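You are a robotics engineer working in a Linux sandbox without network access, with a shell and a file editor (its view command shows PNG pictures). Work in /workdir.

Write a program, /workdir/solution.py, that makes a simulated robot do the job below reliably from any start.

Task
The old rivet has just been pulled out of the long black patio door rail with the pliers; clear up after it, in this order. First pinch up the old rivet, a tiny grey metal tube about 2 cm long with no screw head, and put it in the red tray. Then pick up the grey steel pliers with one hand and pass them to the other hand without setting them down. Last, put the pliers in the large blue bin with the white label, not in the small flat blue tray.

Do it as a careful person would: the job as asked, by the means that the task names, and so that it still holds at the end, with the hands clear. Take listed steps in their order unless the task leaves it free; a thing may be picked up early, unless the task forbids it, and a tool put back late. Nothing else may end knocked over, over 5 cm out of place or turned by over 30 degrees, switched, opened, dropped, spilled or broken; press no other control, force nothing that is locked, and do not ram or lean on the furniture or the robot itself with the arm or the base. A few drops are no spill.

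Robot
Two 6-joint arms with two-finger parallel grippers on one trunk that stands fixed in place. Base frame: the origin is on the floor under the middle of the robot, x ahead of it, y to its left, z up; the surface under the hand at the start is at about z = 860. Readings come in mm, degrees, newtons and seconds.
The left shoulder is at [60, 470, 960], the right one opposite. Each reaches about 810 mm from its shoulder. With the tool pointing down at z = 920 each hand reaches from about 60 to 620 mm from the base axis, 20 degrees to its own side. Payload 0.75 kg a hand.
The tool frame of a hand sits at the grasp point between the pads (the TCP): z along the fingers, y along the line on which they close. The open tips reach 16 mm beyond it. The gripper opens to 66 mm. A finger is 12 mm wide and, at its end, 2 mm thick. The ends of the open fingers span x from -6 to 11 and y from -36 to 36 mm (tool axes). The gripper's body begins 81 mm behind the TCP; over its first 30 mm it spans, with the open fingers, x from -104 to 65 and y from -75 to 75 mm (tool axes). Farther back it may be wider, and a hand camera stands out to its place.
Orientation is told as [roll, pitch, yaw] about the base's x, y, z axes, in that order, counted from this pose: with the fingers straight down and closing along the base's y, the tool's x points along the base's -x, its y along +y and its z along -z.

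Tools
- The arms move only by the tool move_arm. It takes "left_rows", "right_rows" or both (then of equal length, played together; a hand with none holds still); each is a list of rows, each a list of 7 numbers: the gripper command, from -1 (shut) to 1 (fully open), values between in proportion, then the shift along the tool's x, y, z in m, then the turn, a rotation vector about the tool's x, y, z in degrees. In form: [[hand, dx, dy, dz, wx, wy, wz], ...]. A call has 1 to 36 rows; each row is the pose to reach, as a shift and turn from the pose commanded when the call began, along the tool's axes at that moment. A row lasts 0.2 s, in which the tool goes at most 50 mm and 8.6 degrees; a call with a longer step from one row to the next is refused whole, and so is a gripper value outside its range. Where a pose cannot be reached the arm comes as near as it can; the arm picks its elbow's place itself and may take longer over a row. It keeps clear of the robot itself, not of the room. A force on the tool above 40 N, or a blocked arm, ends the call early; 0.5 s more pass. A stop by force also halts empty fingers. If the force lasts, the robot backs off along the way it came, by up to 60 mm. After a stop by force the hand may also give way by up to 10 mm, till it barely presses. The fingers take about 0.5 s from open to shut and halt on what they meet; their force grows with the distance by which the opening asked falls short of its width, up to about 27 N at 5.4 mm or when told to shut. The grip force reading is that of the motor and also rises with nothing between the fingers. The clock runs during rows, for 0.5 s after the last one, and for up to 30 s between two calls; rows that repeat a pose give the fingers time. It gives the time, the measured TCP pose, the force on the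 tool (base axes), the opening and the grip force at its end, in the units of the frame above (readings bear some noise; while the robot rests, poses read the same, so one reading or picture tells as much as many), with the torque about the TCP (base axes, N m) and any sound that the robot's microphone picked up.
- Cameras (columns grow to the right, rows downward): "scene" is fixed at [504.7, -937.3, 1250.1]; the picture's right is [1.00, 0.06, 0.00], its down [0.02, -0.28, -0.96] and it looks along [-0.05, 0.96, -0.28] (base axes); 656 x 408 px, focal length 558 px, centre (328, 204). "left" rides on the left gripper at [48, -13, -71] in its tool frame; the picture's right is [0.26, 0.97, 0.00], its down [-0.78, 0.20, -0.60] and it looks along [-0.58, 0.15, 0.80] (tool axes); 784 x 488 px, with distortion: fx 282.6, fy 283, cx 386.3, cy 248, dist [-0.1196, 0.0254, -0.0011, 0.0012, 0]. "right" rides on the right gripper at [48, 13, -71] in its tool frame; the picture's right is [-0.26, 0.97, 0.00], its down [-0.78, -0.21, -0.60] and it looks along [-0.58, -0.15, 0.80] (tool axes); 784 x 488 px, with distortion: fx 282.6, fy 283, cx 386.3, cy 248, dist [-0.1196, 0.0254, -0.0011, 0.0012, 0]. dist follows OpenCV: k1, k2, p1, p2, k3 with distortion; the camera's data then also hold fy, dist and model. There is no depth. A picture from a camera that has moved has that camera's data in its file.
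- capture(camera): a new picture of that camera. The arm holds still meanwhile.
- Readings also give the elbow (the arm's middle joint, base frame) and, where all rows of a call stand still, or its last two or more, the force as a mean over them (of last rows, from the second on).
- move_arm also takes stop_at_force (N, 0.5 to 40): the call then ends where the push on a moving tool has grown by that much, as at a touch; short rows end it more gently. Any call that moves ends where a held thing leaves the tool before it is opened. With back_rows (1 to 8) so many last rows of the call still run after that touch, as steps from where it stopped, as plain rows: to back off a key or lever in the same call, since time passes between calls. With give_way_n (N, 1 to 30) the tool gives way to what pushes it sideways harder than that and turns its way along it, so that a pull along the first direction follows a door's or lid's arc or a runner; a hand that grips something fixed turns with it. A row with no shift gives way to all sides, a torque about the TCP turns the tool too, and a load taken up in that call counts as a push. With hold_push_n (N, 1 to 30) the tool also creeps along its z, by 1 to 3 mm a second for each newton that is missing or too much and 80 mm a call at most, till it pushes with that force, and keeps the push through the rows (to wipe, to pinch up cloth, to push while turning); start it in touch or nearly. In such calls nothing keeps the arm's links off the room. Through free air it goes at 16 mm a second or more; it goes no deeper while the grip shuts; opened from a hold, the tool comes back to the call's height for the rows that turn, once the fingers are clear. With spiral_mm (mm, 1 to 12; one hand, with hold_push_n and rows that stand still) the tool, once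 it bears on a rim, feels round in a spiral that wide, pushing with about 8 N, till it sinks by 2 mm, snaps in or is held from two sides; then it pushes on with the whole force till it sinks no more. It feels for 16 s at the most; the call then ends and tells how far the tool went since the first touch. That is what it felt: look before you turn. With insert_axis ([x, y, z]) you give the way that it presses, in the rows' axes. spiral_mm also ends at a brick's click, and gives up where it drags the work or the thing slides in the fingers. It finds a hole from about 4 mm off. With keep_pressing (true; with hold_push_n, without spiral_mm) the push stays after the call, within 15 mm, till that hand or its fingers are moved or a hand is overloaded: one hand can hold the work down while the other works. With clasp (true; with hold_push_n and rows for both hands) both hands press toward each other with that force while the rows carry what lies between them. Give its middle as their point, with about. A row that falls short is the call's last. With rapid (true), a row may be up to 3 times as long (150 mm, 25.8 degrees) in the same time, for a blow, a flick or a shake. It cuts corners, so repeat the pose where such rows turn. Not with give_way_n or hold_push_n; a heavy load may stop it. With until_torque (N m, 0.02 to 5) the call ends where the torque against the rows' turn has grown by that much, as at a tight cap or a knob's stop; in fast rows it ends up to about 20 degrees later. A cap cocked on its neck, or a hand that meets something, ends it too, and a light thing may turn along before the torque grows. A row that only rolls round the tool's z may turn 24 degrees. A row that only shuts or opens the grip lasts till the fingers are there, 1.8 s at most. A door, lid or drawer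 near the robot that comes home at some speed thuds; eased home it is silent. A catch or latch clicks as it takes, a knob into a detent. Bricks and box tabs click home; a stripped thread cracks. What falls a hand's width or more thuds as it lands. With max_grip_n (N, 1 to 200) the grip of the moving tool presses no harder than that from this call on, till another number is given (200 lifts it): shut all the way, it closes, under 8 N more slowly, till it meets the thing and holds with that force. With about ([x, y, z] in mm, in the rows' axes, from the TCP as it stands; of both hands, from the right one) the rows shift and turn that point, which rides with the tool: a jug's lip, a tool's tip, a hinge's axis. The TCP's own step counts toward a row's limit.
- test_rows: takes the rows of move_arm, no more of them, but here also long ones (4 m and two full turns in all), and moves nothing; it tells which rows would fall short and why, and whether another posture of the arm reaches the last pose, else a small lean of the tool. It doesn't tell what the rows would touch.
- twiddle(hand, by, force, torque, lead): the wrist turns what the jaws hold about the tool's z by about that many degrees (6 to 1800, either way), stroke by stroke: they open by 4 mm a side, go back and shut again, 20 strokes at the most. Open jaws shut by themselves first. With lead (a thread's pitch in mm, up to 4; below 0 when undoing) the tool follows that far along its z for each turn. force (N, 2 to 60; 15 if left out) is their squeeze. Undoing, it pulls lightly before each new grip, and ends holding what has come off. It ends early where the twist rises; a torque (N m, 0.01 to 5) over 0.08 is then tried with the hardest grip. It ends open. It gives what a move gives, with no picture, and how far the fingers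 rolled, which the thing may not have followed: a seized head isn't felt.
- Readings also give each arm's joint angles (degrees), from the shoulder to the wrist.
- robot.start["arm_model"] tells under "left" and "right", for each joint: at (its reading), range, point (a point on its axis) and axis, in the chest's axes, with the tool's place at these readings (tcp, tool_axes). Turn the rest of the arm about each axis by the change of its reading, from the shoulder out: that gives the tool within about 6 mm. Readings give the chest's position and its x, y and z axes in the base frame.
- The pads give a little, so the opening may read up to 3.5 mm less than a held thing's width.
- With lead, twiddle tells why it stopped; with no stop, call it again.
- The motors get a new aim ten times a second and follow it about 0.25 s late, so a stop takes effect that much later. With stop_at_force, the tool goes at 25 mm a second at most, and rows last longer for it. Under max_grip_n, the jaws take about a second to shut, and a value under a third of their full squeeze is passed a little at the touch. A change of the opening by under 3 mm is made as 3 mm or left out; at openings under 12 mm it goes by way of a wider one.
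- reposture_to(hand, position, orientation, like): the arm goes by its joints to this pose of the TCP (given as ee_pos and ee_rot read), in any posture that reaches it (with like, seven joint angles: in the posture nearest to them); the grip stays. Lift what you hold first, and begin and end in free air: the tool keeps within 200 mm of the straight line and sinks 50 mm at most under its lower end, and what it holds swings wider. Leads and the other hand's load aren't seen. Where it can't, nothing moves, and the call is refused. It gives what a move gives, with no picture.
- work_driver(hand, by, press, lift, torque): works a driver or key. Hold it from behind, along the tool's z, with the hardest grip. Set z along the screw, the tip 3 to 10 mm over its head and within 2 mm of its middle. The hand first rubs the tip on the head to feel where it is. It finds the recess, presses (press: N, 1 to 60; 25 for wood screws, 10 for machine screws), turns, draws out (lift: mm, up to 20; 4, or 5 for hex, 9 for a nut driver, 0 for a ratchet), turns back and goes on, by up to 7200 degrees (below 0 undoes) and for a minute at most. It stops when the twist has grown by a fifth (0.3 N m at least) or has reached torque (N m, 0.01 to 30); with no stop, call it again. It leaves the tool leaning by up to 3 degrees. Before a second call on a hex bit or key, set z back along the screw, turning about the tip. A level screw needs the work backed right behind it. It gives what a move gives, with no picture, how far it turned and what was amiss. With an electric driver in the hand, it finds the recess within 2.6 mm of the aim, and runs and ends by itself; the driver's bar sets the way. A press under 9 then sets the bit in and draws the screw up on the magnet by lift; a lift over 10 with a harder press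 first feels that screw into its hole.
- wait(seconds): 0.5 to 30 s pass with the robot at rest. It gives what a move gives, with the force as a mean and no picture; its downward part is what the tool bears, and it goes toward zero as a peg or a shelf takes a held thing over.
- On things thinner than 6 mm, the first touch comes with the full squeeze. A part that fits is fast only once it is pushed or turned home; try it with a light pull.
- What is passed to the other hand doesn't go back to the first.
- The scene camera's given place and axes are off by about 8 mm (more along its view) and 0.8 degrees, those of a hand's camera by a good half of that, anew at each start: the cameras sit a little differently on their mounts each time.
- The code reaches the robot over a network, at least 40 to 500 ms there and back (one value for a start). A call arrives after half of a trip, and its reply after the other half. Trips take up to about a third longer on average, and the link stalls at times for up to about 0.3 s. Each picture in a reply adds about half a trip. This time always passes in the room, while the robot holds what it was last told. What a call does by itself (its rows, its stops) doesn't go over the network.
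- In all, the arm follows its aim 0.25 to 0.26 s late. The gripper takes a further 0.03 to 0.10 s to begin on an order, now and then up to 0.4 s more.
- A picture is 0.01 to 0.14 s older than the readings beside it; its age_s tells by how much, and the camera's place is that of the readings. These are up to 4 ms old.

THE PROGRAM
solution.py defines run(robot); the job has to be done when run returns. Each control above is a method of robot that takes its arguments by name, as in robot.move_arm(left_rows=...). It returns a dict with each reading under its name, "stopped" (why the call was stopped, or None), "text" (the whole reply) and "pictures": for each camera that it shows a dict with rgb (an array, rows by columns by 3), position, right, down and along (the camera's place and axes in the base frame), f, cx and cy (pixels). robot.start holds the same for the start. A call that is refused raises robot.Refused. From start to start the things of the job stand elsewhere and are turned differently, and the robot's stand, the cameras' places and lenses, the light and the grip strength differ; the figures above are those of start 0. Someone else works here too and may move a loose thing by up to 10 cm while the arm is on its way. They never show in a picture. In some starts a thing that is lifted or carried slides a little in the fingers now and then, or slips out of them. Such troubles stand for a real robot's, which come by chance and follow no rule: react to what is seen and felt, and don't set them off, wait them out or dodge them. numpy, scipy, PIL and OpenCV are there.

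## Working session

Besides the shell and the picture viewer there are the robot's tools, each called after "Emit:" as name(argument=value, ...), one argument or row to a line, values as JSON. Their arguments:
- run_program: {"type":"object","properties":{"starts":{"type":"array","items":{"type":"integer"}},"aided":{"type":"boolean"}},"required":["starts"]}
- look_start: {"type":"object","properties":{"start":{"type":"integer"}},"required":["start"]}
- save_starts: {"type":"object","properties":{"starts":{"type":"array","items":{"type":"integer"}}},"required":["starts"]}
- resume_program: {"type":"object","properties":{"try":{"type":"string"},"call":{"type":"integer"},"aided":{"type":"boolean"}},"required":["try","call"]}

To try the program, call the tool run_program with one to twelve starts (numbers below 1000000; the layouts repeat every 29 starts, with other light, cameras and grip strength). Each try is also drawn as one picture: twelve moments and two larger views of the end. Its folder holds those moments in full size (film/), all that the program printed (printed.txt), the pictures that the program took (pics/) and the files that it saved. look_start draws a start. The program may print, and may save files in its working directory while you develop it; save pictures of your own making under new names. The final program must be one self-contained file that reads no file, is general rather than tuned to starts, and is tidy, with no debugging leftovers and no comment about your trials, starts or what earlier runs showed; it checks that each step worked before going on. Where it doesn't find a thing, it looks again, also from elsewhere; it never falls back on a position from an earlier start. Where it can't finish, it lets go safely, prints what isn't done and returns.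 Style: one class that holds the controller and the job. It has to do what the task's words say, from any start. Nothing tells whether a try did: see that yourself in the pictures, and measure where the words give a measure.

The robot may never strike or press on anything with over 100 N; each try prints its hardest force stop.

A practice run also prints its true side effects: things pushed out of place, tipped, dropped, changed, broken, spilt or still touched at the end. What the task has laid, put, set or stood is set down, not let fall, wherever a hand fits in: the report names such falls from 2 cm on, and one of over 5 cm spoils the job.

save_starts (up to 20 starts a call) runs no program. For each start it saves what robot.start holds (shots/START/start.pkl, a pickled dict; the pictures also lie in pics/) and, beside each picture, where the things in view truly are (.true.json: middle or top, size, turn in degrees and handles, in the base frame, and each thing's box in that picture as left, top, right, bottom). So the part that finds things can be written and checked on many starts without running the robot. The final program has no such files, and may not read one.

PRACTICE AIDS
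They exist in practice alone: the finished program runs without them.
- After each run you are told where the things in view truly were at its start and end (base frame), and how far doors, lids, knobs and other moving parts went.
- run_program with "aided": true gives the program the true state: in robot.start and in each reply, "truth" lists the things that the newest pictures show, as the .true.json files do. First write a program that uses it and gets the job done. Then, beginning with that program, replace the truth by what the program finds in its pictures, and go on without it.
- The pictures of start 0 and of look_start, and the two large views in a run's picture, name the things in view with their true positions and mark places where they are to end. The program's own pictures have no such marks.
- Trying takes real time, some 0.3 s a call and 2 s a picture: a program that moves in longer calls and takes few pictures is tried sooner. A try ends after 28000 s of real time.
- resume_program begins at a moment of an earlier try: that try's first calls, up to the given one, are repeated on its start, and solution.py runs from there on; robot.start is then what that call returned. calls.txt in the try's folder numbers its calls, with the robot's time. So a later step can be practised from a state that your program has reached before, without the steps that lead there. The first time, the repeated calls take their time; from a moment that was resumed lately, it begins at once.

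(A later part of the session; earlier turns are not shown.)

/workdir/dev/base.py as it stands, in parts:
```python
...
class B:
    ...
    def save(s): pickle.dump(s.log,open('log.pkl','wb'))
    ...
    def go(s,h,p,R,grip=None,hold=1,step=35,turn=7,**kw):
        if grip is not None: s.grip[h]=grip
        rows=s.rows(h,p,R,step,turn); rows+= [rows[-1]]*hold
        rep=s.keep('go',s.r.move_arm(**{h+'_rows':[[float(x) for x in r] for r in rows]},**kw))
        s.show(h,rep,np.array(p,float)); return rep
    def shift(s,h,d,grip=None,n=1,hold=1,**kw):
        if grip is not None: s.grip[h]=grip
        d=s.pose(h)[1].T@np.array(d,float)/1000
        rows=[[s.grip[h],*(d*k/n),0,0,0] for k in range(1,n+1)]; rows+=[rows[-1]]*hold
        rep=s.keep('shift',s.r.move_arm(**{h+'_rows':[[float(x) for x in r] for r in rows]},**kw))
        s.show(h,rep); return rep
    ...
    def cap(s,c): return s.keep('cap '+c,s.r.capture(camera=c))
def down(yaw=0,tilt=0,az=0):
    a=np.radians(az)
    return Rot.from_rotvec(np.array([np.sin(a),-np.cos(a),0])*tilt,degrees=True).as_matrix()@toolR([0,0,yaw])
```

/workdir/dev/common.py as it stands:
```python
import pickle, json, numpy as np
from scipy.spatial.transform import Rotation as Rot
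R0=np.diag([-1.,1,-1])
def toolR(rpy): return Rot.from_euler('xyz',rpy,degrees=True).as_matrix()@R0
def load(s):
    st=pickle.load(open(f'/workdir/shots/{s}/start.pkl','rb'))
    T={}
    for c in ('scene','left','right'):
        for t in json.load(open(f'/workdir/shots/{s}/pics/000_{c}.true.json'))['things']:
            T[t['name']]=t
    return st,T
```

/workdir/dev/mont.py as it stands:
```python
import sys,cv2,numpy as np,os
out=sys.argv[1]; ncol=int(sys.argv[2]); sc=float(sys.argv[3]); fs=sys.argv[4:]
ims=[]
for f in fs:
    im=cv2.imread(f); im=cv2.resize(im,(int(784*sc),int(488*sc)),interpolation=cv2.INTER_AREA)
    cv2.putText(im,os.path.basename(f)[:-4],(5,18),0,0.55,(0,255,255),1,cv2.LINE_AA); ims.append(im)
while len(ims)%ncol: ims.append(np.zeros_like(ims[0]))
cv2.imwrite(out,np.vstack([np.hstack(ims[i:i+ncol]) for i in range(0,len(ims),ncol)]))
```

View /workdir/dev/m.png

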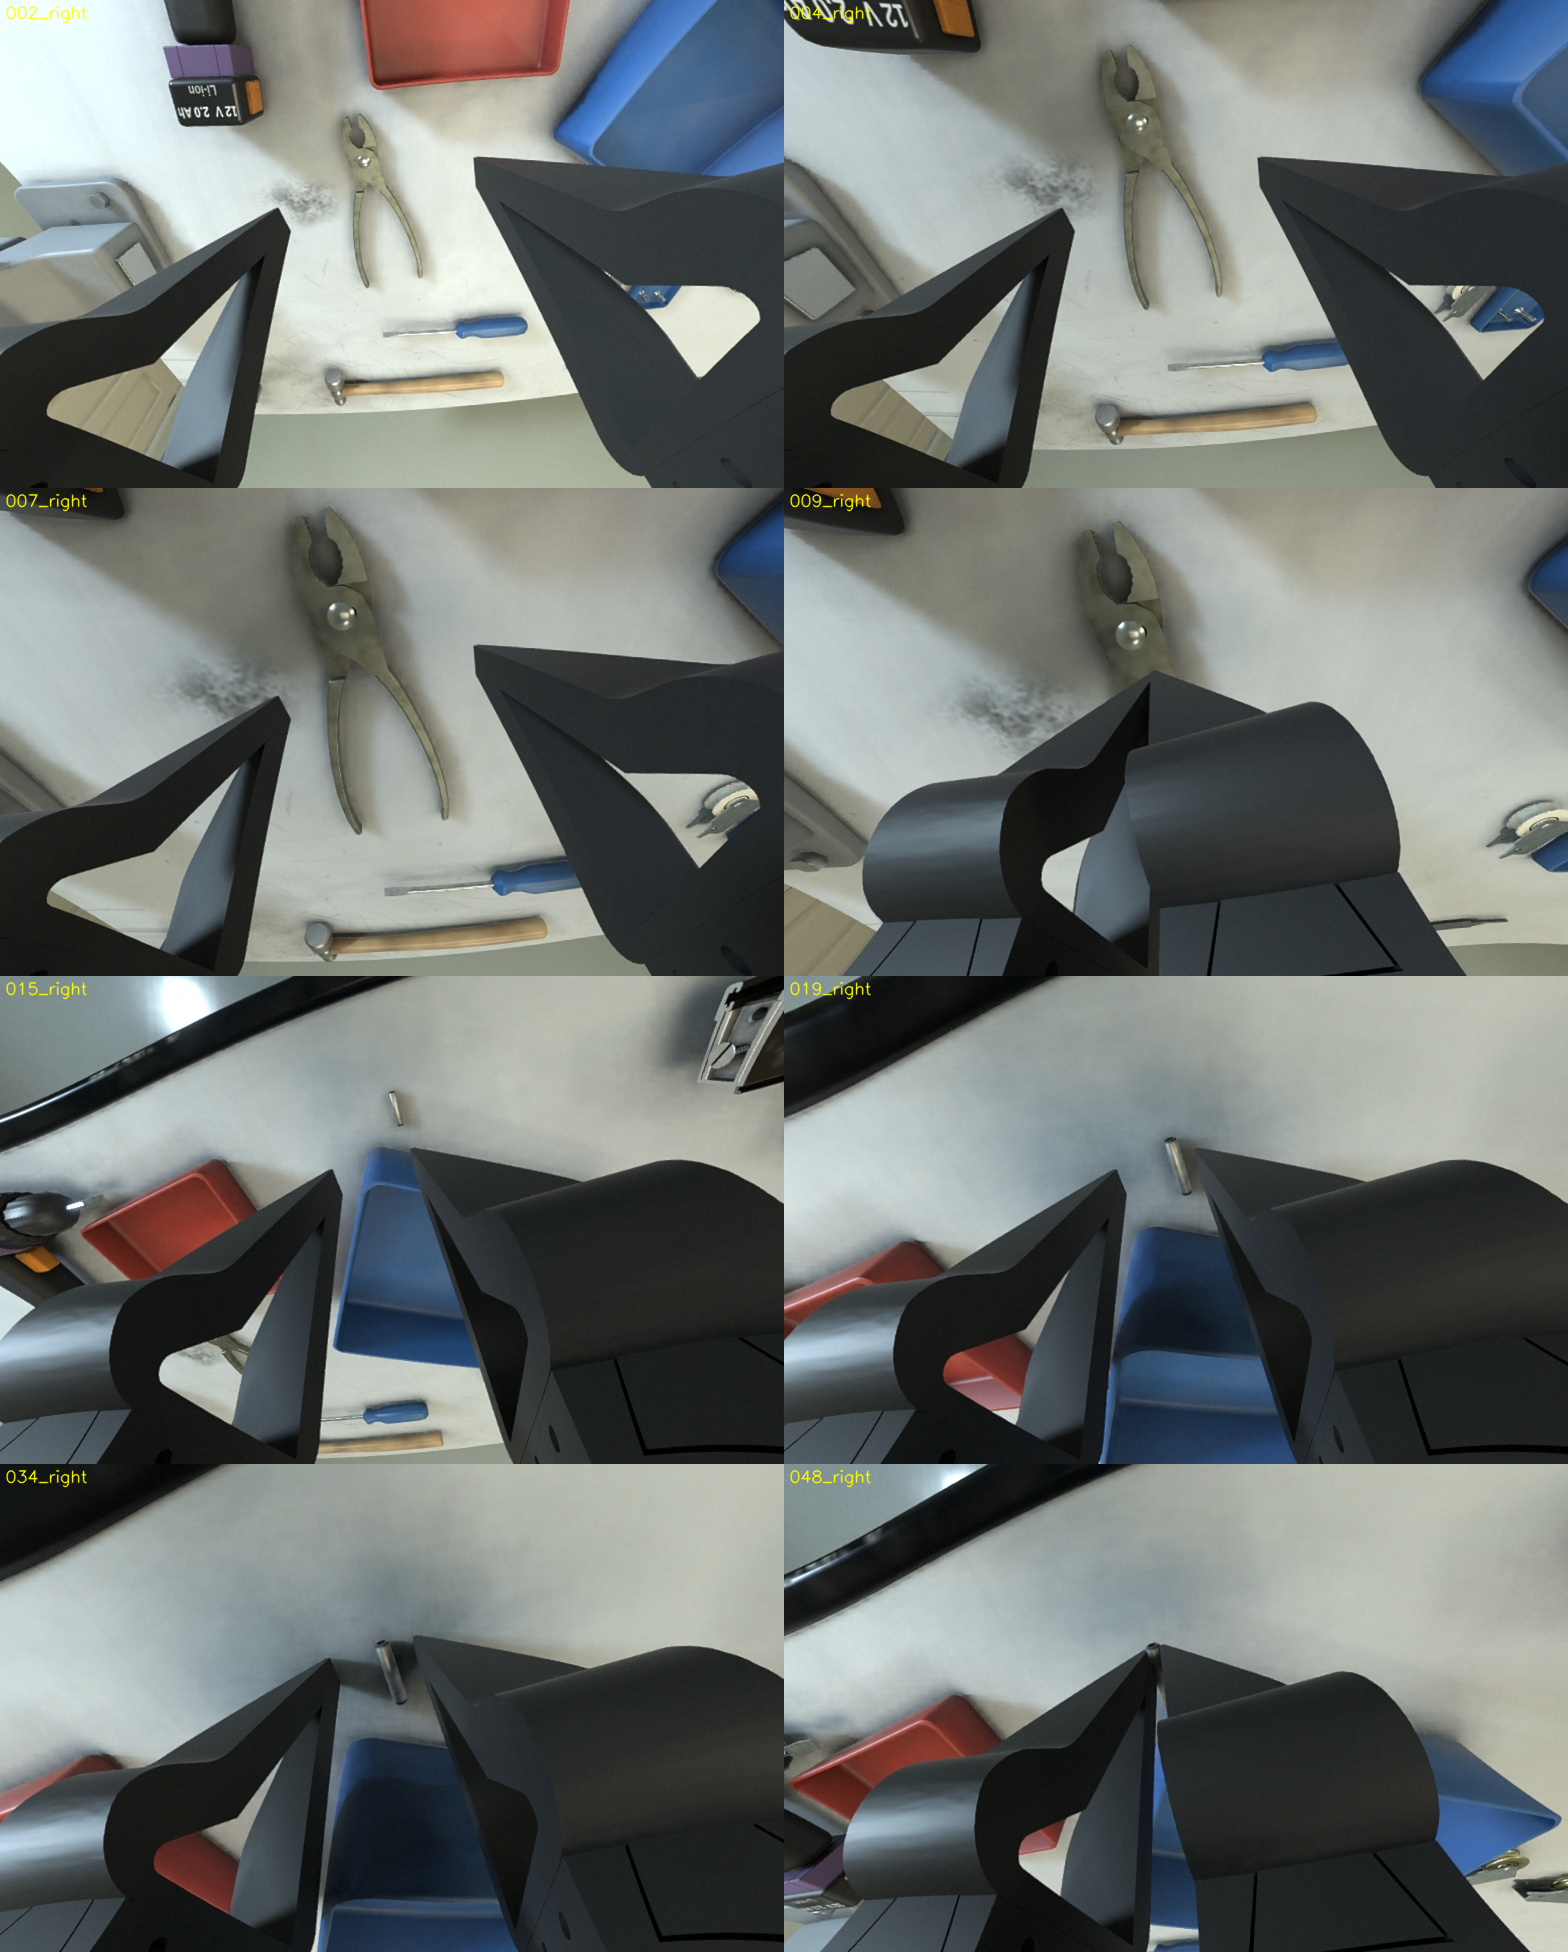

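```bash
cd /workdir; cat dev/base.py > solution.py; cat >> solution.py <<'E'
def frame(z,x):
    z=np.array(z,float); z/=np.linalg.norm(z); x=np.array(x,float); x-=z*(x@z); x/=np.linalg.norm(x)
    return np.column_stack([x,np.cross(z,x),z])
def run(robot):
    b=B(robot)
    try:
        # top views of the pliers, camera looking straight down
        b.go('right',[540,-310,1020],down(15,-15,15)); b.cap('right')
        b.go('right',[560,-305,960],down(15,-10,15)); b.cap('right')
        b.go('right',[590,-300,930],down(15,10,15)); b.cap('right')
        for g in (0.5,0,-0.5,-1):
            b.go('right',[500,-300,1100],down(15,10,15),grip=g,hold=3); b.cap('right')
        # reach
        for r in (540,560,570,580,590,600,590,570,590):
            th=np.radians(20); w=np.array([np.sqrt(r*r-160**2),0,160.]); p=np.array([60,-470,960])+w+200*np.array([np.sin(th),0,-np.cos(th)])
            b.go('right',p,down(0,20,0),grip=1); print('  r',r,b.st['right_joint angles'])
            b.shift('right',[0,0,-15]);b.shift('right',[0,0,15])
        b.go('right',[400,-200,1100],down(0))
        b.go('left',[330,250,1100],down(0))
        b.go('right',[400,-70,1080],frame([0,1,0],[-1,0,0])); print(b.st['right_joint angles'])
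        b.go('left',[400,70,1080],frame([0,-1,0],[-1,0,0])); print(b.st['left_joint angles'])
        b.cap('left'); b.cap('right'); b.cap('scene')
        b.go('right',[400,-70,1080],frame([1,0.3,0],[0,0,-1])); print(b.st['right_joint angles'])
        b.cap('left');
        b.go('right',[420,-70,1030],frame([0,0,-1],[-1,0,0])); print(b.st['right_joint angles'])
        b.go('left',[420,90,1100],frame([-0.58,-0.8,0.15],[-1,0,0])); b.cap('left');
        b.go('right',[420,-90,1030],down(90)); b.cap('left');
    finally:
        b.save()
E
```

```text
(no output)
```

Emit:
run_program(
  starts=[0],
  aided=true,
)

```text
start 0: the program ran to its end; ended at 62 s after 55 calls; force stops 0; side effects: none; picture: runs/004_start0/film.png
truly, at the start (base frame, mm): old hollow rivet middle [370.0, -30.0, 862.0], turned -90.0 degrees; red scrap tray middle [428.0, -235.0, 875.0], turned 95.0 degrees; slip-joint pliers middle [610.0, -294.0, 866.0], turned -165.0 degrees; blue roller bin middle [510.0, -7.0, 890.0], turned 151.0 degrees; old slotted screw middle [379.0, 154.0, 898.0], turned 0.0 degrees; worn door roller middle [369.0, 192.0, 896.0], turned -91.0 degrees; worn wheel at the rail's vice end middle [359.0, 213.0, 897.0], turned to 0.0 degrees (shut 0.0, open 360.0); driver chuck middle [353.0, -328.0, 885.0], turned to -0.0 degrees (shut 0.0, open 360.0); torque collar middle [352.0, -356.0, 885.0], turned to 80.0 degrees (shut 0.0, open 240.0); direction switch middle [319.0, -406.0, 885.0], slid to 14.0 (shut 0.0, open 14.0); driver trigger middle [389.0, -394.0, 885.0], slid to -0.0 (shut 0.0, open 8.0); cordless driver middle [399.0, -420.0, 885.0], turned 86.0 degrees; deck board offcut middle [388.0, 334.0, 872.0], turned -90.0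 degrees; orange front battery latch middle [493.0, -398.0, 885.0], turned to -0.0 degrees (shut 0.0, open 7.0); orange-latched battery middle [483.0, -426.0, 885.0], turned 86.0 degrees
truly, at the end (base frame, mm): old hollow rivet middle [370.0, -30.0, 862.0], turned -90.0 degrees; red scrap tray middle [428.0, -235.0, 875.0], turned 95.0 degrees; slip-joint pliers middle [610.0, -294.0, 866.0], turned -165.0 degrees; blue roller bin middle [510.0, -7.0, 890.0], turned 151.0 degrees; driver chuck middle [353.0, -328.0, 885.0], turned to -0.0 degrees (shut 0.0, open 360.0); deck board offcut middle [388.0, 334.0, 872.0], turned -90.0 degrees; torque collar middle [352.0, -356.0, 885.0], turned to 80.0 degrees (shut 0.0, open 240.0); driver trigger middle [389.0, -394.0, 885.0], slid to -0.0 (shut 0.0, open 8.0); steel roller wheel middle [678.0, 211.0, 867.0], turned to -0.0 degrees (shut 0.0, open 360.0); nylon roller wheel middle [715.0, 13.0, 867.0], turned to -0.0 degrees (shut 0.0, open 360.0); pliers handle middle [604.0, -321.0, 864.0], turned to 11.0 degrees (shut 0.0, open 26.0); new steel roller middle [693.0, 193.0, 867.0], turned -75.0 degrees; new nylon roller middle [737.0, 18.0, 867.0], turned -10.0 degrees; cordless driver middle [399.0, -420.0, 885.0], turned 86.0 degrees; blue parts tray middle [735.0, 105.0, 868.0], turned 0.0 degrees; orange-latched battery middle [483.0, -426.0, 885.0], turned 86.0 degrees
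truly, parts that move: worn wheel at the rail's vice end turns from 0 (shut) to 360 (open) degrees: 0 at the start, 0 to 0 on the way, 0 at the end; driver chuck turns from 0 (shut) to 360 (open) degrees: -0 at the start, -0 to -0 on the way, -0 at the end; torque collar turns from 0 (shut) to 240 (open) degrees: 80 at the start, 80 to 80 on the way, 80 at the end; direction switch slides from 0 (shut) to 14 (open) mm: 14 at the start, 14 to 14 on the way, 14 at the end; driver trigger slides from 0 (shut) to 8 (open) mm: -0 at the start, -0 to -0 on the way, -0 at the end; orange front battery latch turns from 0 (shut) to 7 (open) degrees: -0 at the start, -0 to -0 on the way, -0 at the end; pliers handle turns from 0 (shut) to 26 (open) degrees: 11 at the start, 11 to 11 on the way, 11 at the end; nylon roller wheel turns from 0 (shut) to 360 (open) degrees: -0 at the start, -0 to -0 on the way, -0 at the end
, -0.3] F [-30.6, -0.5, -4.6] w 65.9 0.1 None []
33 t 33.1 right want [ 696.3 -470.   932.1] pos [695.7, -469.9, 910.2] rot [-0.1, -17.9, 0.1] F [30.8, -0.2, 0.2] w 65.9 0.1 None []
  r 590 [0.0, 52.5, 0.0, 36.5, -0.1, 73.0, -0.1]
34 t 34.1 right want None pos [696.1, -469.2, 899.1] rot [-0.2, -18.0, 0.2] F [31.4, 0.0, 3.0] w 65.9 0.0 None []
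35 t 35.1 right want None pos [694.9, -468.8, 909.1] rot [-0.2, -17.7, 0.2] F [-2.8, -0.3, -6.7] w 65.9 0.1 None []
36 t 36.1 right want [ 675.5 -470.   932.1] pos [677.2, -470.0, 935.1] rot [0.1, -19.9, 0.0] F [30.7, 0.1, 2.2] w 65.9 0.1 None []
  r 570 [0.0, 43.4, 0.0, 49.2, 0.1, 67.5, -0.1]
37 t 37.1 right want None pos [675.9, -471.0, 920.3] rot [0.1, -19.9, 0.0] F [29.2, 0.6, 1.2] w 65.9 0.0 None []
38 t 38.0 right want None pos [674.0, -471.0, 929.4] rot [0.1, -19.6, 0.0] F [-0.6, 0.3, -8.6] w 65.9 0.0 None []
39 t 39.0 right want [ 696.3 -470.   932.1] pos [697.7, -470.5, 959.3] rot [0.2, -22.5, 0.0] F [-29.9, 0.3, -7.1] w 65.9 0.1 None []
  r 590 [-0.1, 47.9, 0.0, 37.0, 0.3, 72.7, -0.3]
40 t 40.0 right want None pos [697.8, -470.7, 939.2] rot [0.2, -22.0, 0.0] F [14.8, 0.3, 4.5] w 65.9 0.1 None []
41 t 41.0 right want None pos [695.6, -470.6, 947.9] rot [0.2, -21.5, 0.0] F [-19.1, 0.0, -6.6] w 65.9 0.1 None []
42 t 44.4 right want [ 400. -200. 1100.] pos [399.1, -193.3, 1092.2] rot [-1.7, -0.4, 0.1] F [-2.2, -2.9, -7.5] w 65.9 0.1 None []
43 t 46.4 left want [ 330.  250. 1100.] pos [330.2, 249.5, 1096.9] rot [0.0, 0.7, 0.2] F [12.1, -11.7, 9.2] w 65.9 0.2 None []
44 t 49.9 right want [ 400.  -70. 1080.] pos [400.9, -74.2, 1097.2] rot [90.9, -1.5, -0.4] F [1.0, 1.1, 6.5] w 65.9 0.0 None []
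[30.0, 13.6, 0.0, 104.9, 106.5, 64.1, -34.2]
45 t 53.3 left want [ 400.   70. 1080.] pos [399.2, 70.7, 1087.5] rot [-90.1, -0.8, 0.2] F [-7.5, 4.8, 2.5] w 65.9 0.0 None []
[30.5, 14.5, 0.0, 105.2, 106.4, 63.7, -34.4]
49 t 56.4 right want [ 400.  -70. 1080.] pos [405.1, -70.1, 1073.8] rot [65.9, -47.9, -22.0] F [10.3, 10.0, -2.4] w 65.9 0.0 None []
[48.9, 1.2, 0.0, 114.5, 175.5, 9.9, -136.2]
51 t 58.5 right want [ 420.  -70. 1030.] pos [407.7, -74.0, 1061.5] rot [26.3, -28.8, -2.2] F [-11.3, -10.6, -6.6] w 65.9 0.0 None []
[50.3, 8.9, 0.0, 86.5, 174.3, -46.6, -132.0]
52 t 60.5 left want [ 420.   90. 1100.] pos [419.2, 89.9, 1098.4] rot [-99.1, -6.2, -35.1] F [-19.4, 7.9, -0.6] w 65.9 0.1 None []
54 t 61.4 right want [ 420.  -90. 1030.] pos [406.8, -73.5, 1060.1] rot [24.4, -29.2, 0.6] F [-10.3, -11.4, -6.2] w 65.9 0.0 None []
```

```bash
cd /workdir/runs/004_start0; ls pics | grep png | tr '\n' ' '; sed -n 1,40p printed.txt | cut -c1-170 | sed 's/right want//; s/ w 65.9.*//' ; python3 -c "
import pickle
L=pickle.load(open('log.pkl','rb'))
for i in (30,33,49,51,54): print(i,[l for l in L[i][1]['text'].split('\n') if not l.startswith(('left_','right_','chest','time'))], [k for k in L[i][1] if not k.startswith(('left_','right_','chest','time'))])
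"; cd pics; python3 /workdir/dev/mont.py /workdir/dev/m.png 2 0.8 $(ls *.png | tail -6)
```

```text
000_left.png 000_right.png 000_scene.png 002_right.png 004_right.png 007_right.png 009_right.png 011_right.png 014_right.png 016_right.png 055_left.png 056_right.png 057_scene.png 059_left.png 063_left.png 065_left.png 1 t 2.4  [ 540. -310. 1020.] pos [532.9, -307.3, 1022.3] rot [0.4, 13.5, 14.3] F [-22.7, -7.8, -12.5]
3 t 3.7  [ 560. -305.  960.] pos [552.8, -305.1, 942.3] rot [0.0, 13.2, 15.1] F [33.3, 11.0, 5.1]
5 t 5.5  [ 590. -300.  930.] pos [590.7, -298.5, 931.6] rot [-0.1, -10.0, 14.9] F [24.3, 9.8, 2.1]
7 t 8.2  [ 500. -300. 1100.] pos [497.5, -303.3, 1098.4] rot [-0.2, -10.4, 15.4] F [1.6, 0.6, -7.0] w 50.0 0.1 None []
9 t 9.7  [ 500. -300. 1100.] pos [496.9, -301.7, 1113.8] rot [0.0, -11.5, 14.9] F [-12.9, -6.3, -12.1] w 32.9 0.2 None []
11 t 11.2  [ 500. -300. 1100.] pos [500.0, -298.8, 1104.7] rot [0.2, -10.7, 15.0] F [-9.6, -4.9, -5.3] w 15.9 0.0 None []
13 t 12.8  [ 500. -300. 1100.] pos [499.3, -299.0, 1101.3] rot [0.2, -10.3, 15.0] F [-3.0, -1.5, 0.8] w 0.0 21.2 None []
15 t 15.5  [ 644.2 -470.   932.1] pos [639.9, -467.2, 926.9] rot [0.1, -18.6, 0.0] F [-20.4, 1.1, -0.9]
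  r 540 [0.3, 35.1, 0.0, 65.5, 0.0, 60.9, 0.2]
16 t 16.4  None pos [643.8, -467.7, 917.0] rot [0.1, -19.4, 0.0] F [4.1, 0.5, 5.8]
17 t 17.4  None pos [641.9, -468.9, 921.3] rot [0.1, -18.6, 0.0] F [-16.5, 0.2, -3.9]
18 t 18.4  [ 665.1 -470.   932.1] pos [663.3, -470.0, 937.3] rot [0.2, -20.7, -0.1] F [-24.7, 0.7, -4.6]
  r 560 [-0.1, 38.9, 0.0, 57.3, 0.2, 63.2, -0.2]
19 t 19.4  None pos [665.2, -470.0, 927.6] rot [0.2, -21.1, -0.1] F [4.9, 0.4, 6.6]
20 t 20.4  None pos [664.7, -470.2, 936.4] rot [0.2, -20.6, -0.1] F [-22.8, 0.6, -3.7]
21 t 21.4  [ 675.5 -470.   932.1] pos [675.3, -471.4, 934.5] rot [-0.2, -20.1, 0.1] F [-26.4, -0.6, -4.5]
  r 570 [-0.1, 42.7, 0.0, 50.7, -0.2, 66.5, -0.2]
22 t 22.4  None pos [676.3, -471.7, 924.5] rot [-0.2, -20.4, 0.1] F [5.5, 0.2, 5.7]
23 t 23.3  None pos [674.8, -471.6, 931.4] rot [-0.2, -19.8, 0.1] F [-22.7, 0.3, -4.7]
24 t 24.3  [ 685.9 -470.   932.1] pos [685.9, -470.9, 936.3] rot [-0.3, -20.1, 0.2] F [-28.8, -0.2, -5.3]
  r 580 [0.0, 46.0, 0.0, 44.3, -0.2, 69.6, -0.2]
25 t 25.3  None pos [686.8, -471.1, 922.8] rot [-0.3, -20.3, 0.2] F [7.4, -0.5, 6.1]
26 t 26.3  None pos [687.3, -470.9, 933.6] rot [-0.3, -20.1, 0.2] F [-28.6, 0.0, -3.8]
27 t 27.2  [ 696.3 -470.   932.1] pos [696.3, -470.2, 932.1] rot [0.1, -19.9, -0.2] F [-30.8, 0.1, -5.2]
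  r 590 [0.0, 50.2, 0.0, 37.2, 0.1, 72.7, 0.1]
28 t 28.2  None pos [698.2, -470.4, 920.3] rot [0.2, -20.1, -0.3] F [6.9, -0.6, 5.9]
29 t 29.2  None pos [697.4, -470.0, 931.0] rot [0.2, -19.9, -0.3] F [-31.2, -0.9, -5.7]
30 t 30.2  [ 706.7 -470.   932.1] pos [706.2, -470.1, 933.6] rot [0.2, -20.3, -0.3] F [-32.0, -0.5, -4.9]
  r 600 [0.0, 54.6, 0.0, 28.5, 0.1, 76.6, 0.2]
31 t 31.2  None pos [706.0, -470.2, 908.6] rot [0.2, -19.4, -0.3] F [20.9, -0.4, 4.1]
32 t 32.2  None pos [706.8, -470.2, 932.7] rot [0.2, -20.3, -0.3] F [-30.6, -0.5, -4.6]
33 t 33.1  [ 696.3 -470.   932.1] pos [695.7, -469.9, 910.2] rot [-0.1, -17.9, 0.1] F [30.8, -0.2, 0.2]
  r 590 [0.0, 52.5, 0.0, 36.5, -0.1, 73.0, -0.1]
34 t 34.1  None pos [696.1, -469.2, 899.1] rot [-0.2, -18.0, 0.2] F [31.4, 0.0, 3.0]
35 t 35.1  None pos [694.9, -468.8, 909.1] rot [-0.2, -17.7, 0.2] F [-2.8, -0.3, -6.7]
36 t 36.1  [ 675.5 -470.   932.1] pos [677.2, -470.0, 935.1] rot [0.1, -19.9, 0.0] F [30.7, 0.1, 2.2]
  r 570 [0.0, 43.4, 0.0, 49.2, 0.1, 67.5, -0.1]
37 t 37.1  None pos [675.9, -471.0, 920.3] rot [0.1, -19.9, 0.0] F [29.2, 0.6, 1.2]
38 t 38.0  None pos [674.0, -471.0, 929.4] rot [0.1, -19.6, 0.0] F [-0.6, 0.3, -8.6]
39 t 39.0  [ 696.3 -470.   932.1] pos [697.7, -470.5, 959.3] rot [0.2, -22.5, 0.0] F [-29.9, 0.3, -7.1]
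30 ["right joints allow a turn about the tool's z of: [170.0, -170.0]"] ['stopped', 'text', "right joints allow a turn about the tool's z of", 'truth', 'pictures']
33 ["right joints allow a turn about the tool's z of: [170.0, -170.0]"] ['stopped', 'text', "right joints allow a turn about the tool's z of", 'truth', 'pictures']
49 ['right hand out of reach, approached as far as the arm can: row 10 (row 10: joint 4 at its end (1 is at the shoulder); short by 3.0 mm and 8.0 degrees)', "right joints allow a turn about the tool's z of: [310.0, -40.0]"] ['stopped', 'text', 'right hand out of reach, approached as far as the arm can', "right joints allow a turn about the tool's z of", 'truth', 'pictures']
51 ['right hand out of reach, approached as far as the arm can: row 6 (row 6: joint 4 at its end (1 is at the shoulder); short by 4.0 mm and 4.0 degrees)', "right joints allow a turn about the tool's z of: [300.0, -40.0]"] ['stopped', 'text', 'right hand out of reach, approached as far as the arm can', "right joints allow a turn about the tool's z of", 'truth', 'pictures']
54 ['right hand out of reach, approached as far as the arm can: row 1 (row 1: joint 4 at its end (1 is at the shoulder); short by 3.0 mm and 4.0 degrees)', "right joints allow a turn about the tool's z of: [310.0, -40.0]"] ['stopped', 'text', 'right hand out of reach, approached as far as the arm can', "right joints allow a turn about the tool's z of", 'truth', 'pictures']
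```

View /workdir/dev/m.png

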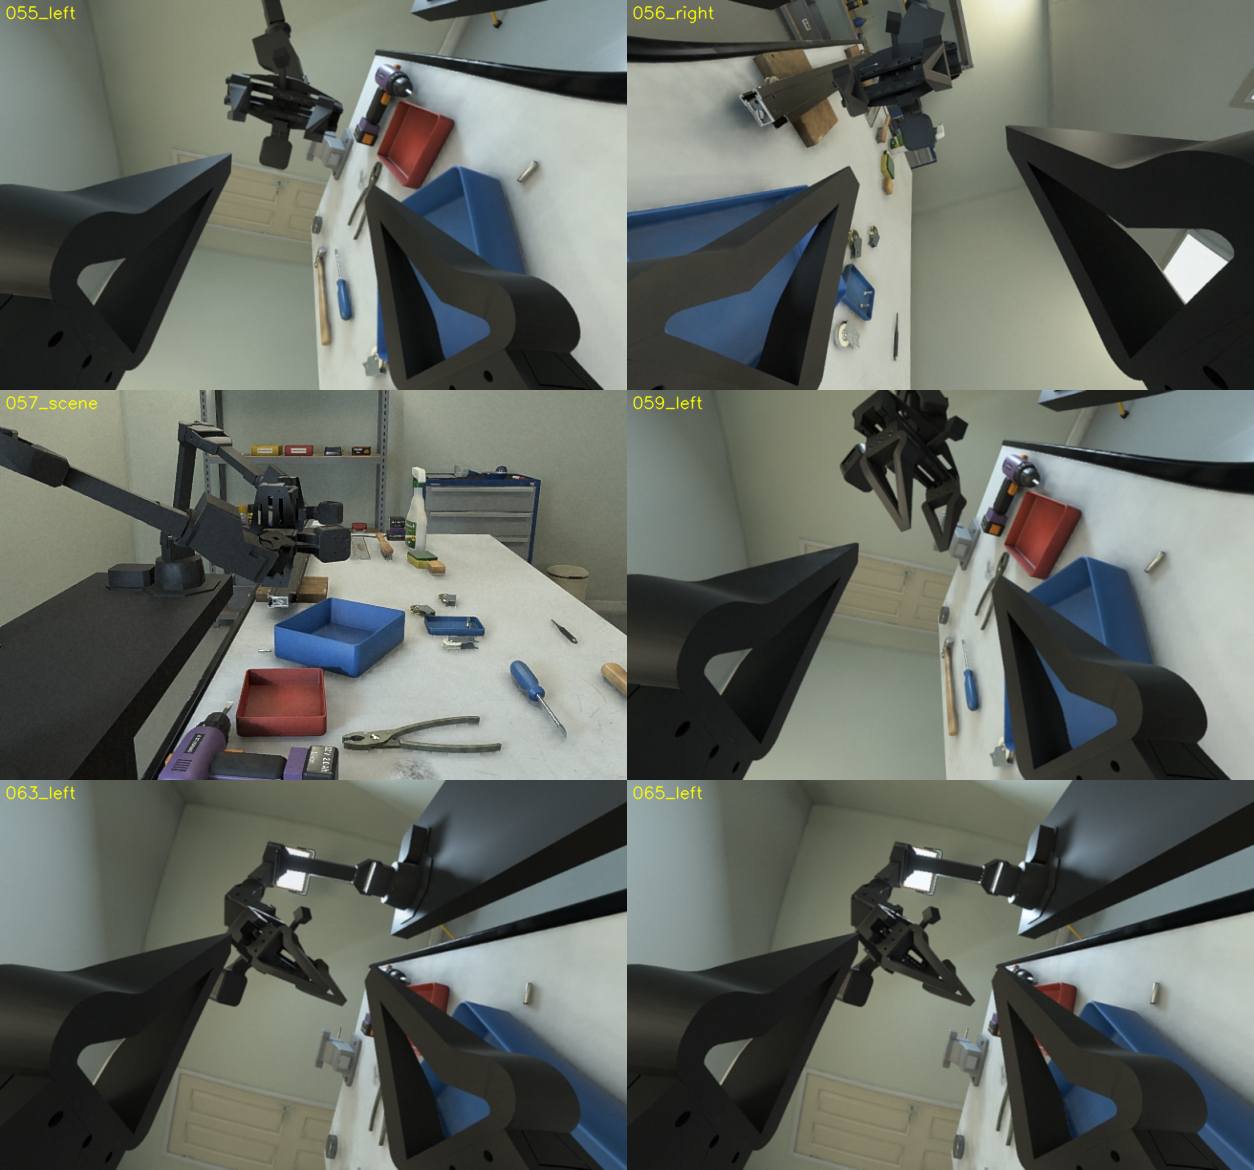

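```bash
cd /workdir/runs/004_start0/pics; python3 -c "
import cv2,numpy as np
def g(f,x0,y0,x1,y1,s):
    im=cv2.imread(f).astype(float)/255
    im=(im**0.5*255).astype(np.uint8)[y0:y1,x0:x1]
    im=cv2.resize(im,None,fx=s,fy=s,interpolation=cv2.INTER_CUBIC)
    for x in range((x0//50+1)*50,x1,50):
        cv2.line(im,(int((x-x0+.5)*s),0),(int((x-x0+.5)*s),im.shape[0]),(0,255,255),1); cv2.putText(im,str(x),(int((x-x0)*s)+3,12),0,0.4,(0,0,255),1)
    for y in range((y0//50+1)*50,y1,50):
        cv2.line(im,(0,int((y-y0+.5)*s)),(im.shape[1],int((y-y0+.5)*s)),(0,255,255),1); cv2.putText(im,str(y),(0,int((y-y0)*s)-3),0,0.4,(0,0,255),1)
    return im
cv2.imwrite('/workdir/dev/m.png',np.vstack([g('002_right.png',0,140,784,488,2),g('011_right.png',0,140,784,488,2)]))
"
```

```text
(no output)
```

View /workdir/dev/m.png

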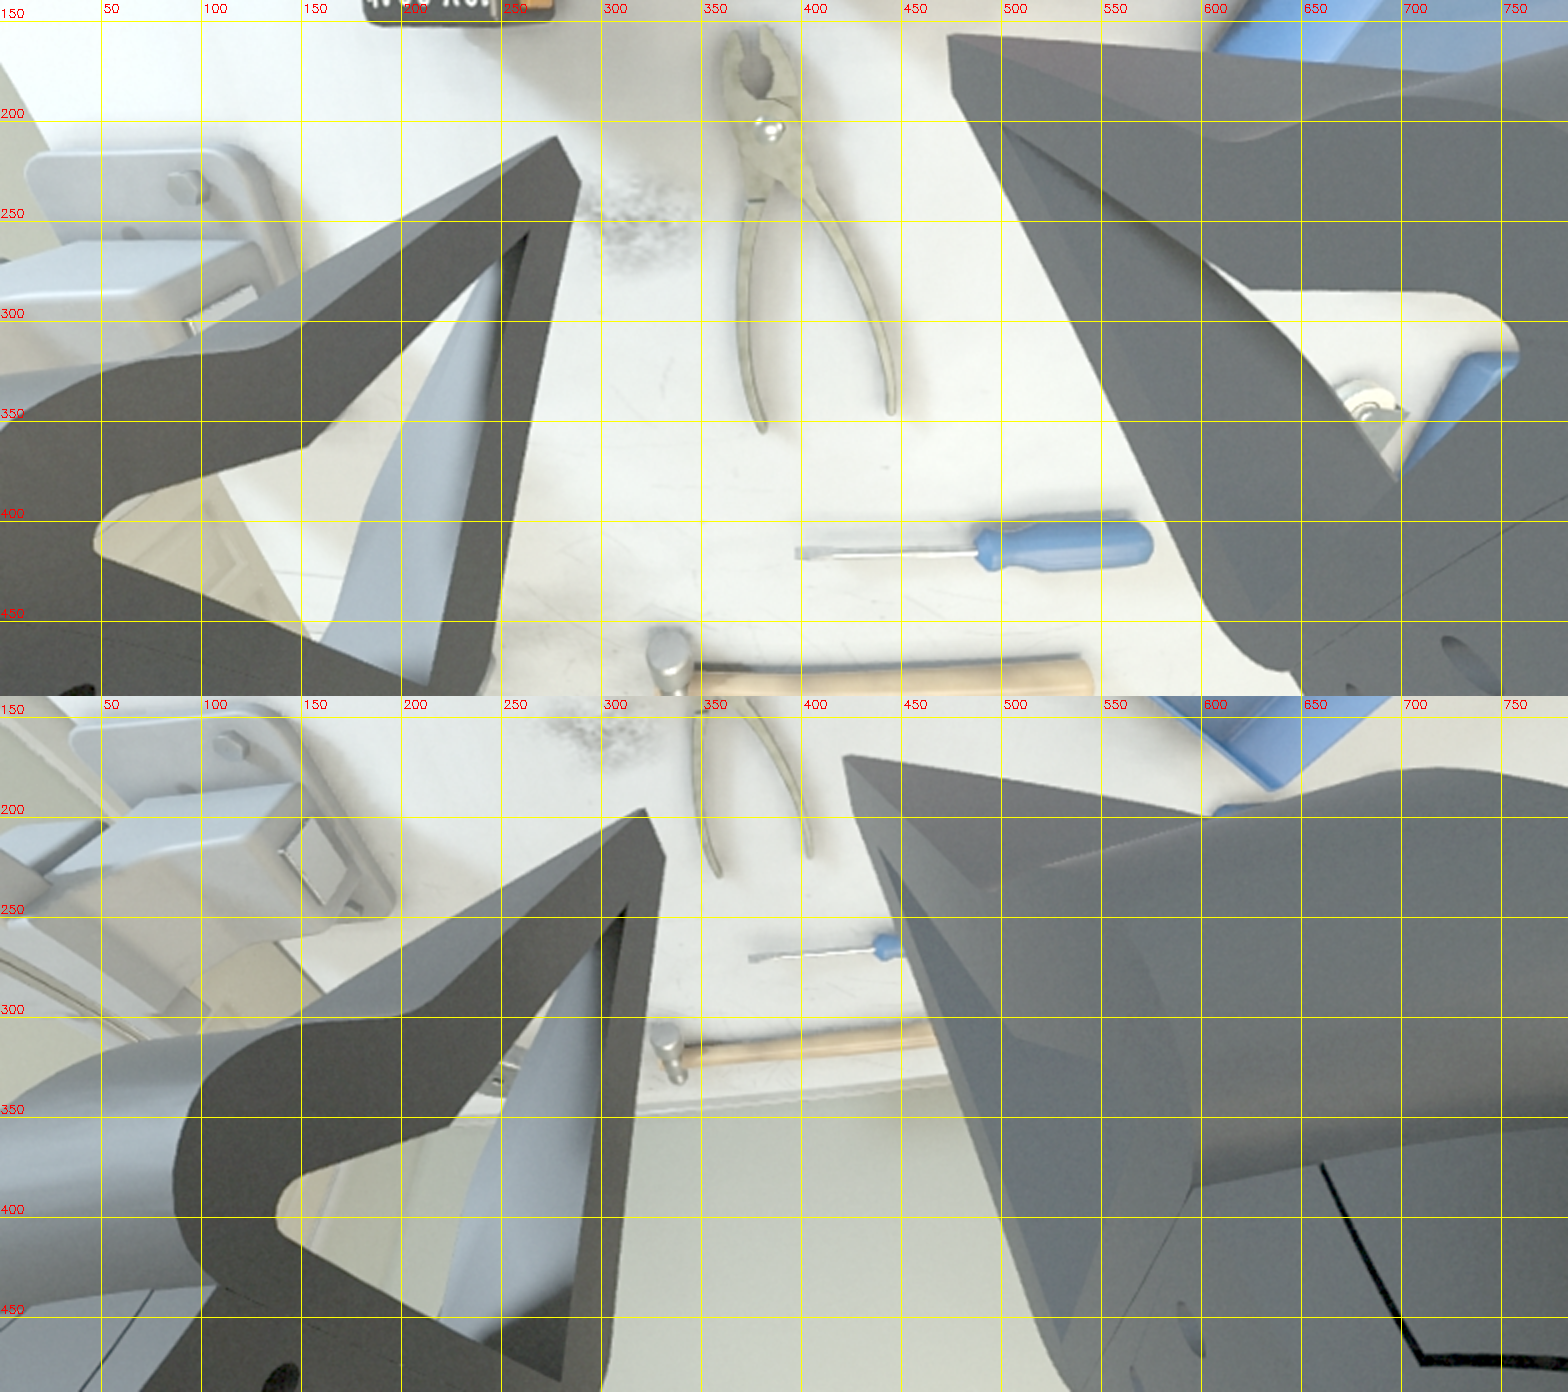

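```bash
cd /workdir/dev; cat >> common.py <<'E'
import cv2
from scipy.optimize import least_squares
np.set_printoptions(precision=2,suppress=True,linewidth=200)
def Kd(p): return np.array([[p['f'],0,p['cx']],[0,p.get('fy',p['f']),p['cy']],[0,0,1.]]), np.array(p.get('dist',[0,0,0,0,0]),float)
def camR(p):
    M=np.column_stack([p['right'],p['down'],p['along']]); u,_,v=np.linalg.svd(M); return u@v
def proj(p,Xc):
    K,d=Kd(p); Xc=np.asarray(Xc,float).reshape(-1,3)
    return cv2.projectPoints(Xc,np.zeros(3),np.zeros(3),K,d)[0].reshape(-1,2)
def rays(p,uv):
    K,d=Kd(p); n=cv2.undistortPointsIter(np.asarray(uv,float).reshape(-1,1,2),K,d,None,None,(3,50,1e-9)).reshape(-1,2)
    return np.column_stack([n,np.ones(len(n))])
E
cat > tri.py <<'E'
from common import *
st,_=load(0); p=st['pictures']['right']; Rt=toolR(st['right_ee_rot']); Rc=Rt.T@camR(p); print(Rc)
obs={'A':[(-33,278,208),(33,473.5,157),(-16.45,322.5,196),(16.45,422,170)],
'B':[(-33,290.5,231),(33,476,187),(-16.45,332.5,221),(16.45,425.5,199.5)],
'apex':[(-33,264.5,255.5),(33,501.5,203),(-16.45,313.5,245),(16.45,439,215.5)],
'kink':[(-33,153.5,363.5),(33,625,284.5),(-16.45,224.5,355.5)],
'bot':[(-33,215,483),(-16.45,280.5,482.5)]}
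names=list(obs)
def res(x):
    c=np.array([48,x[0],-71]); R=Rc@Rot.from_rotvec(x[1:4],degrees=True).as_matrix(); r=[]
    for i,n in enumerate(names):
        for y,u,v in obs[n]:
            y=y+np.sign(y)*x[4]
            r+=list(proj(p,(np.array([x[5+2*i],y,x[6+2*i]])-c)@R)[0]-[u-.5,v-.5])
    return np.r_[r,x[1:4]/0.5]
s=least_squares(res,np.r_[13,0,0,0,0,np.zeros(10)]); print(s.x, np.abs(s.fun).max())
x=s.x; c=np.array([48,x[0],-71]); R=Rc@Rot.from_rotvec(x[1:4],degrees=True).as_matrix()
def onplane(y,pts):
    d=rays(p,np.array(pts)-.5)@R.T; return c+d*((y-c[1])/d[:,1])[:,None]
y=-16.45-x[4]
P=[(645,808),(530,905),(450,985),(410,1013),(340,1020),(270,1035),(210,1075),(178,1140),(173,1190),(185,1245),(217,1285),(140,1391),(665,858),(640,1080),(610,1350),(603,1385)]
print(onplane(y,[(a/2,(b-696)/2+140) for a,b in P]))
E
python3 tri.py
```

```text
[[-0.26 -0.78 -0.58]
 [ 0.97 -0.21 -0.15]
 [-0.   -0.6   0.8 ]]
[ 12.49   0.34   1.32   0.36   2.81  10.4   21.91  -0.68  21.98   5.89  -2.4   18.23 -47.76  -5.88 -58.55] 6.511030994783766
[[  9.62 -19.26  23.29]
 [ 21.67 -19.26 -23.57]
 [ 24.96 -19.26 -39.02]
 [ 26.69 -19.26 -43.72]
 [ 30.69 -19.26 -48.12]
 [ 33.49 -19.26 -51.85]
 [ 34.49 -19.26 -55.36]
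 [ 33.58 -19.26 -58.37]
 [ 32.27 -19.26 -60.07]
 [ 30.24 -19.26 -61.6 ]
 [ 27.82 -19.26 -62.41]
 [ 27.8  -19.26 -66.02]
 [ -1.05 -19.26  22.76]
 [ -8.23 -19.26 -23.64]
 [-11.81 -19.26 -54.69]
 [-11.45 -19.26 -57.83]]
```

```bash
cd /workdir/dev; cat > tri.py <<'E'
from common import *
st,_=load(0); p=st['pictures']['right']; Rt=toolR(st['right_ee_rot']); Rc=Rt.T@camR(p)
obs={'A':[(-33,278,208),(33,473.5,157),(-16.45,322.5,196),(16.45,422,170)],
'B':[(-33,290.5,231),(33,476,187),(-16.45,332.5,221),(16.45,425.5,199.5)],
'apex':[(-33,264.5,255.5),(33,501.5,203),(-16.45,313.5,245),(16.45,439,215.5)],
'kink':[(-33,153.5,363.5),(-16.45,224.5,355.5)],
'bot':[(-33,215,483),(-16.45,280.5,482.5)]}
names=list(obs)
def res(x):
    c=np.array([48,x[0],-71]); R=Rc@Rot.from_rotvec(x[1:4],degrees=True).as_matrix(); r=[]
    for i,n in enumerate(names):
        for y,u,v in obs[n]:
            y=y+np.sign(y)*x[4+3*i]
            r+=list(proj(p,(np.array([x[5+3*i],y,x[6+3*i]])-c)@R)[0]-[u-.5,v-.5])
    return np.r_[r,x[1:4]/0.5]
s=least_squares(res,np.r_[13,0,0,0,np.zeros(15)]); print(s.x[:4],s.x[4:].reshape(-1,3), np.abs(s.fun).max())
x=s.x; c=np.array([48,x[0],-71]); R=Rc@Rot.from_rotvec(x[1:4],degrees=True).as_matrix()
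E
python3 tri.py
cat > tips.py <<'E'
from common import *
# crop round the tips on many starts
ims=[]
for s in (1,4,9,10,13,16,17,20,22,25):
    st,_=load(s)
    ims.append(np.hstack([(255*(st['pictures'][c]['rgb'][120:290,220:560,::-1]/255.)**0.7).astype(np.uint8) for c in('right','left')]))
cv2.imwrite('m.png',np.hstack([np.vstack(ims[:5]),np.vstack(ims[5:])]))
E
python3 tips.py
```

```text
[14.38  0.02 -0.02  0.16] [[  0.31  13.61  14.08]
 [ -0.38   4.44  12.23]
 [  2.04   7.24  -4.63]
 [  5.81  15.57 -45.92]
 [  8.12 -13.59 -57.69]] 0.9065847804760097
```

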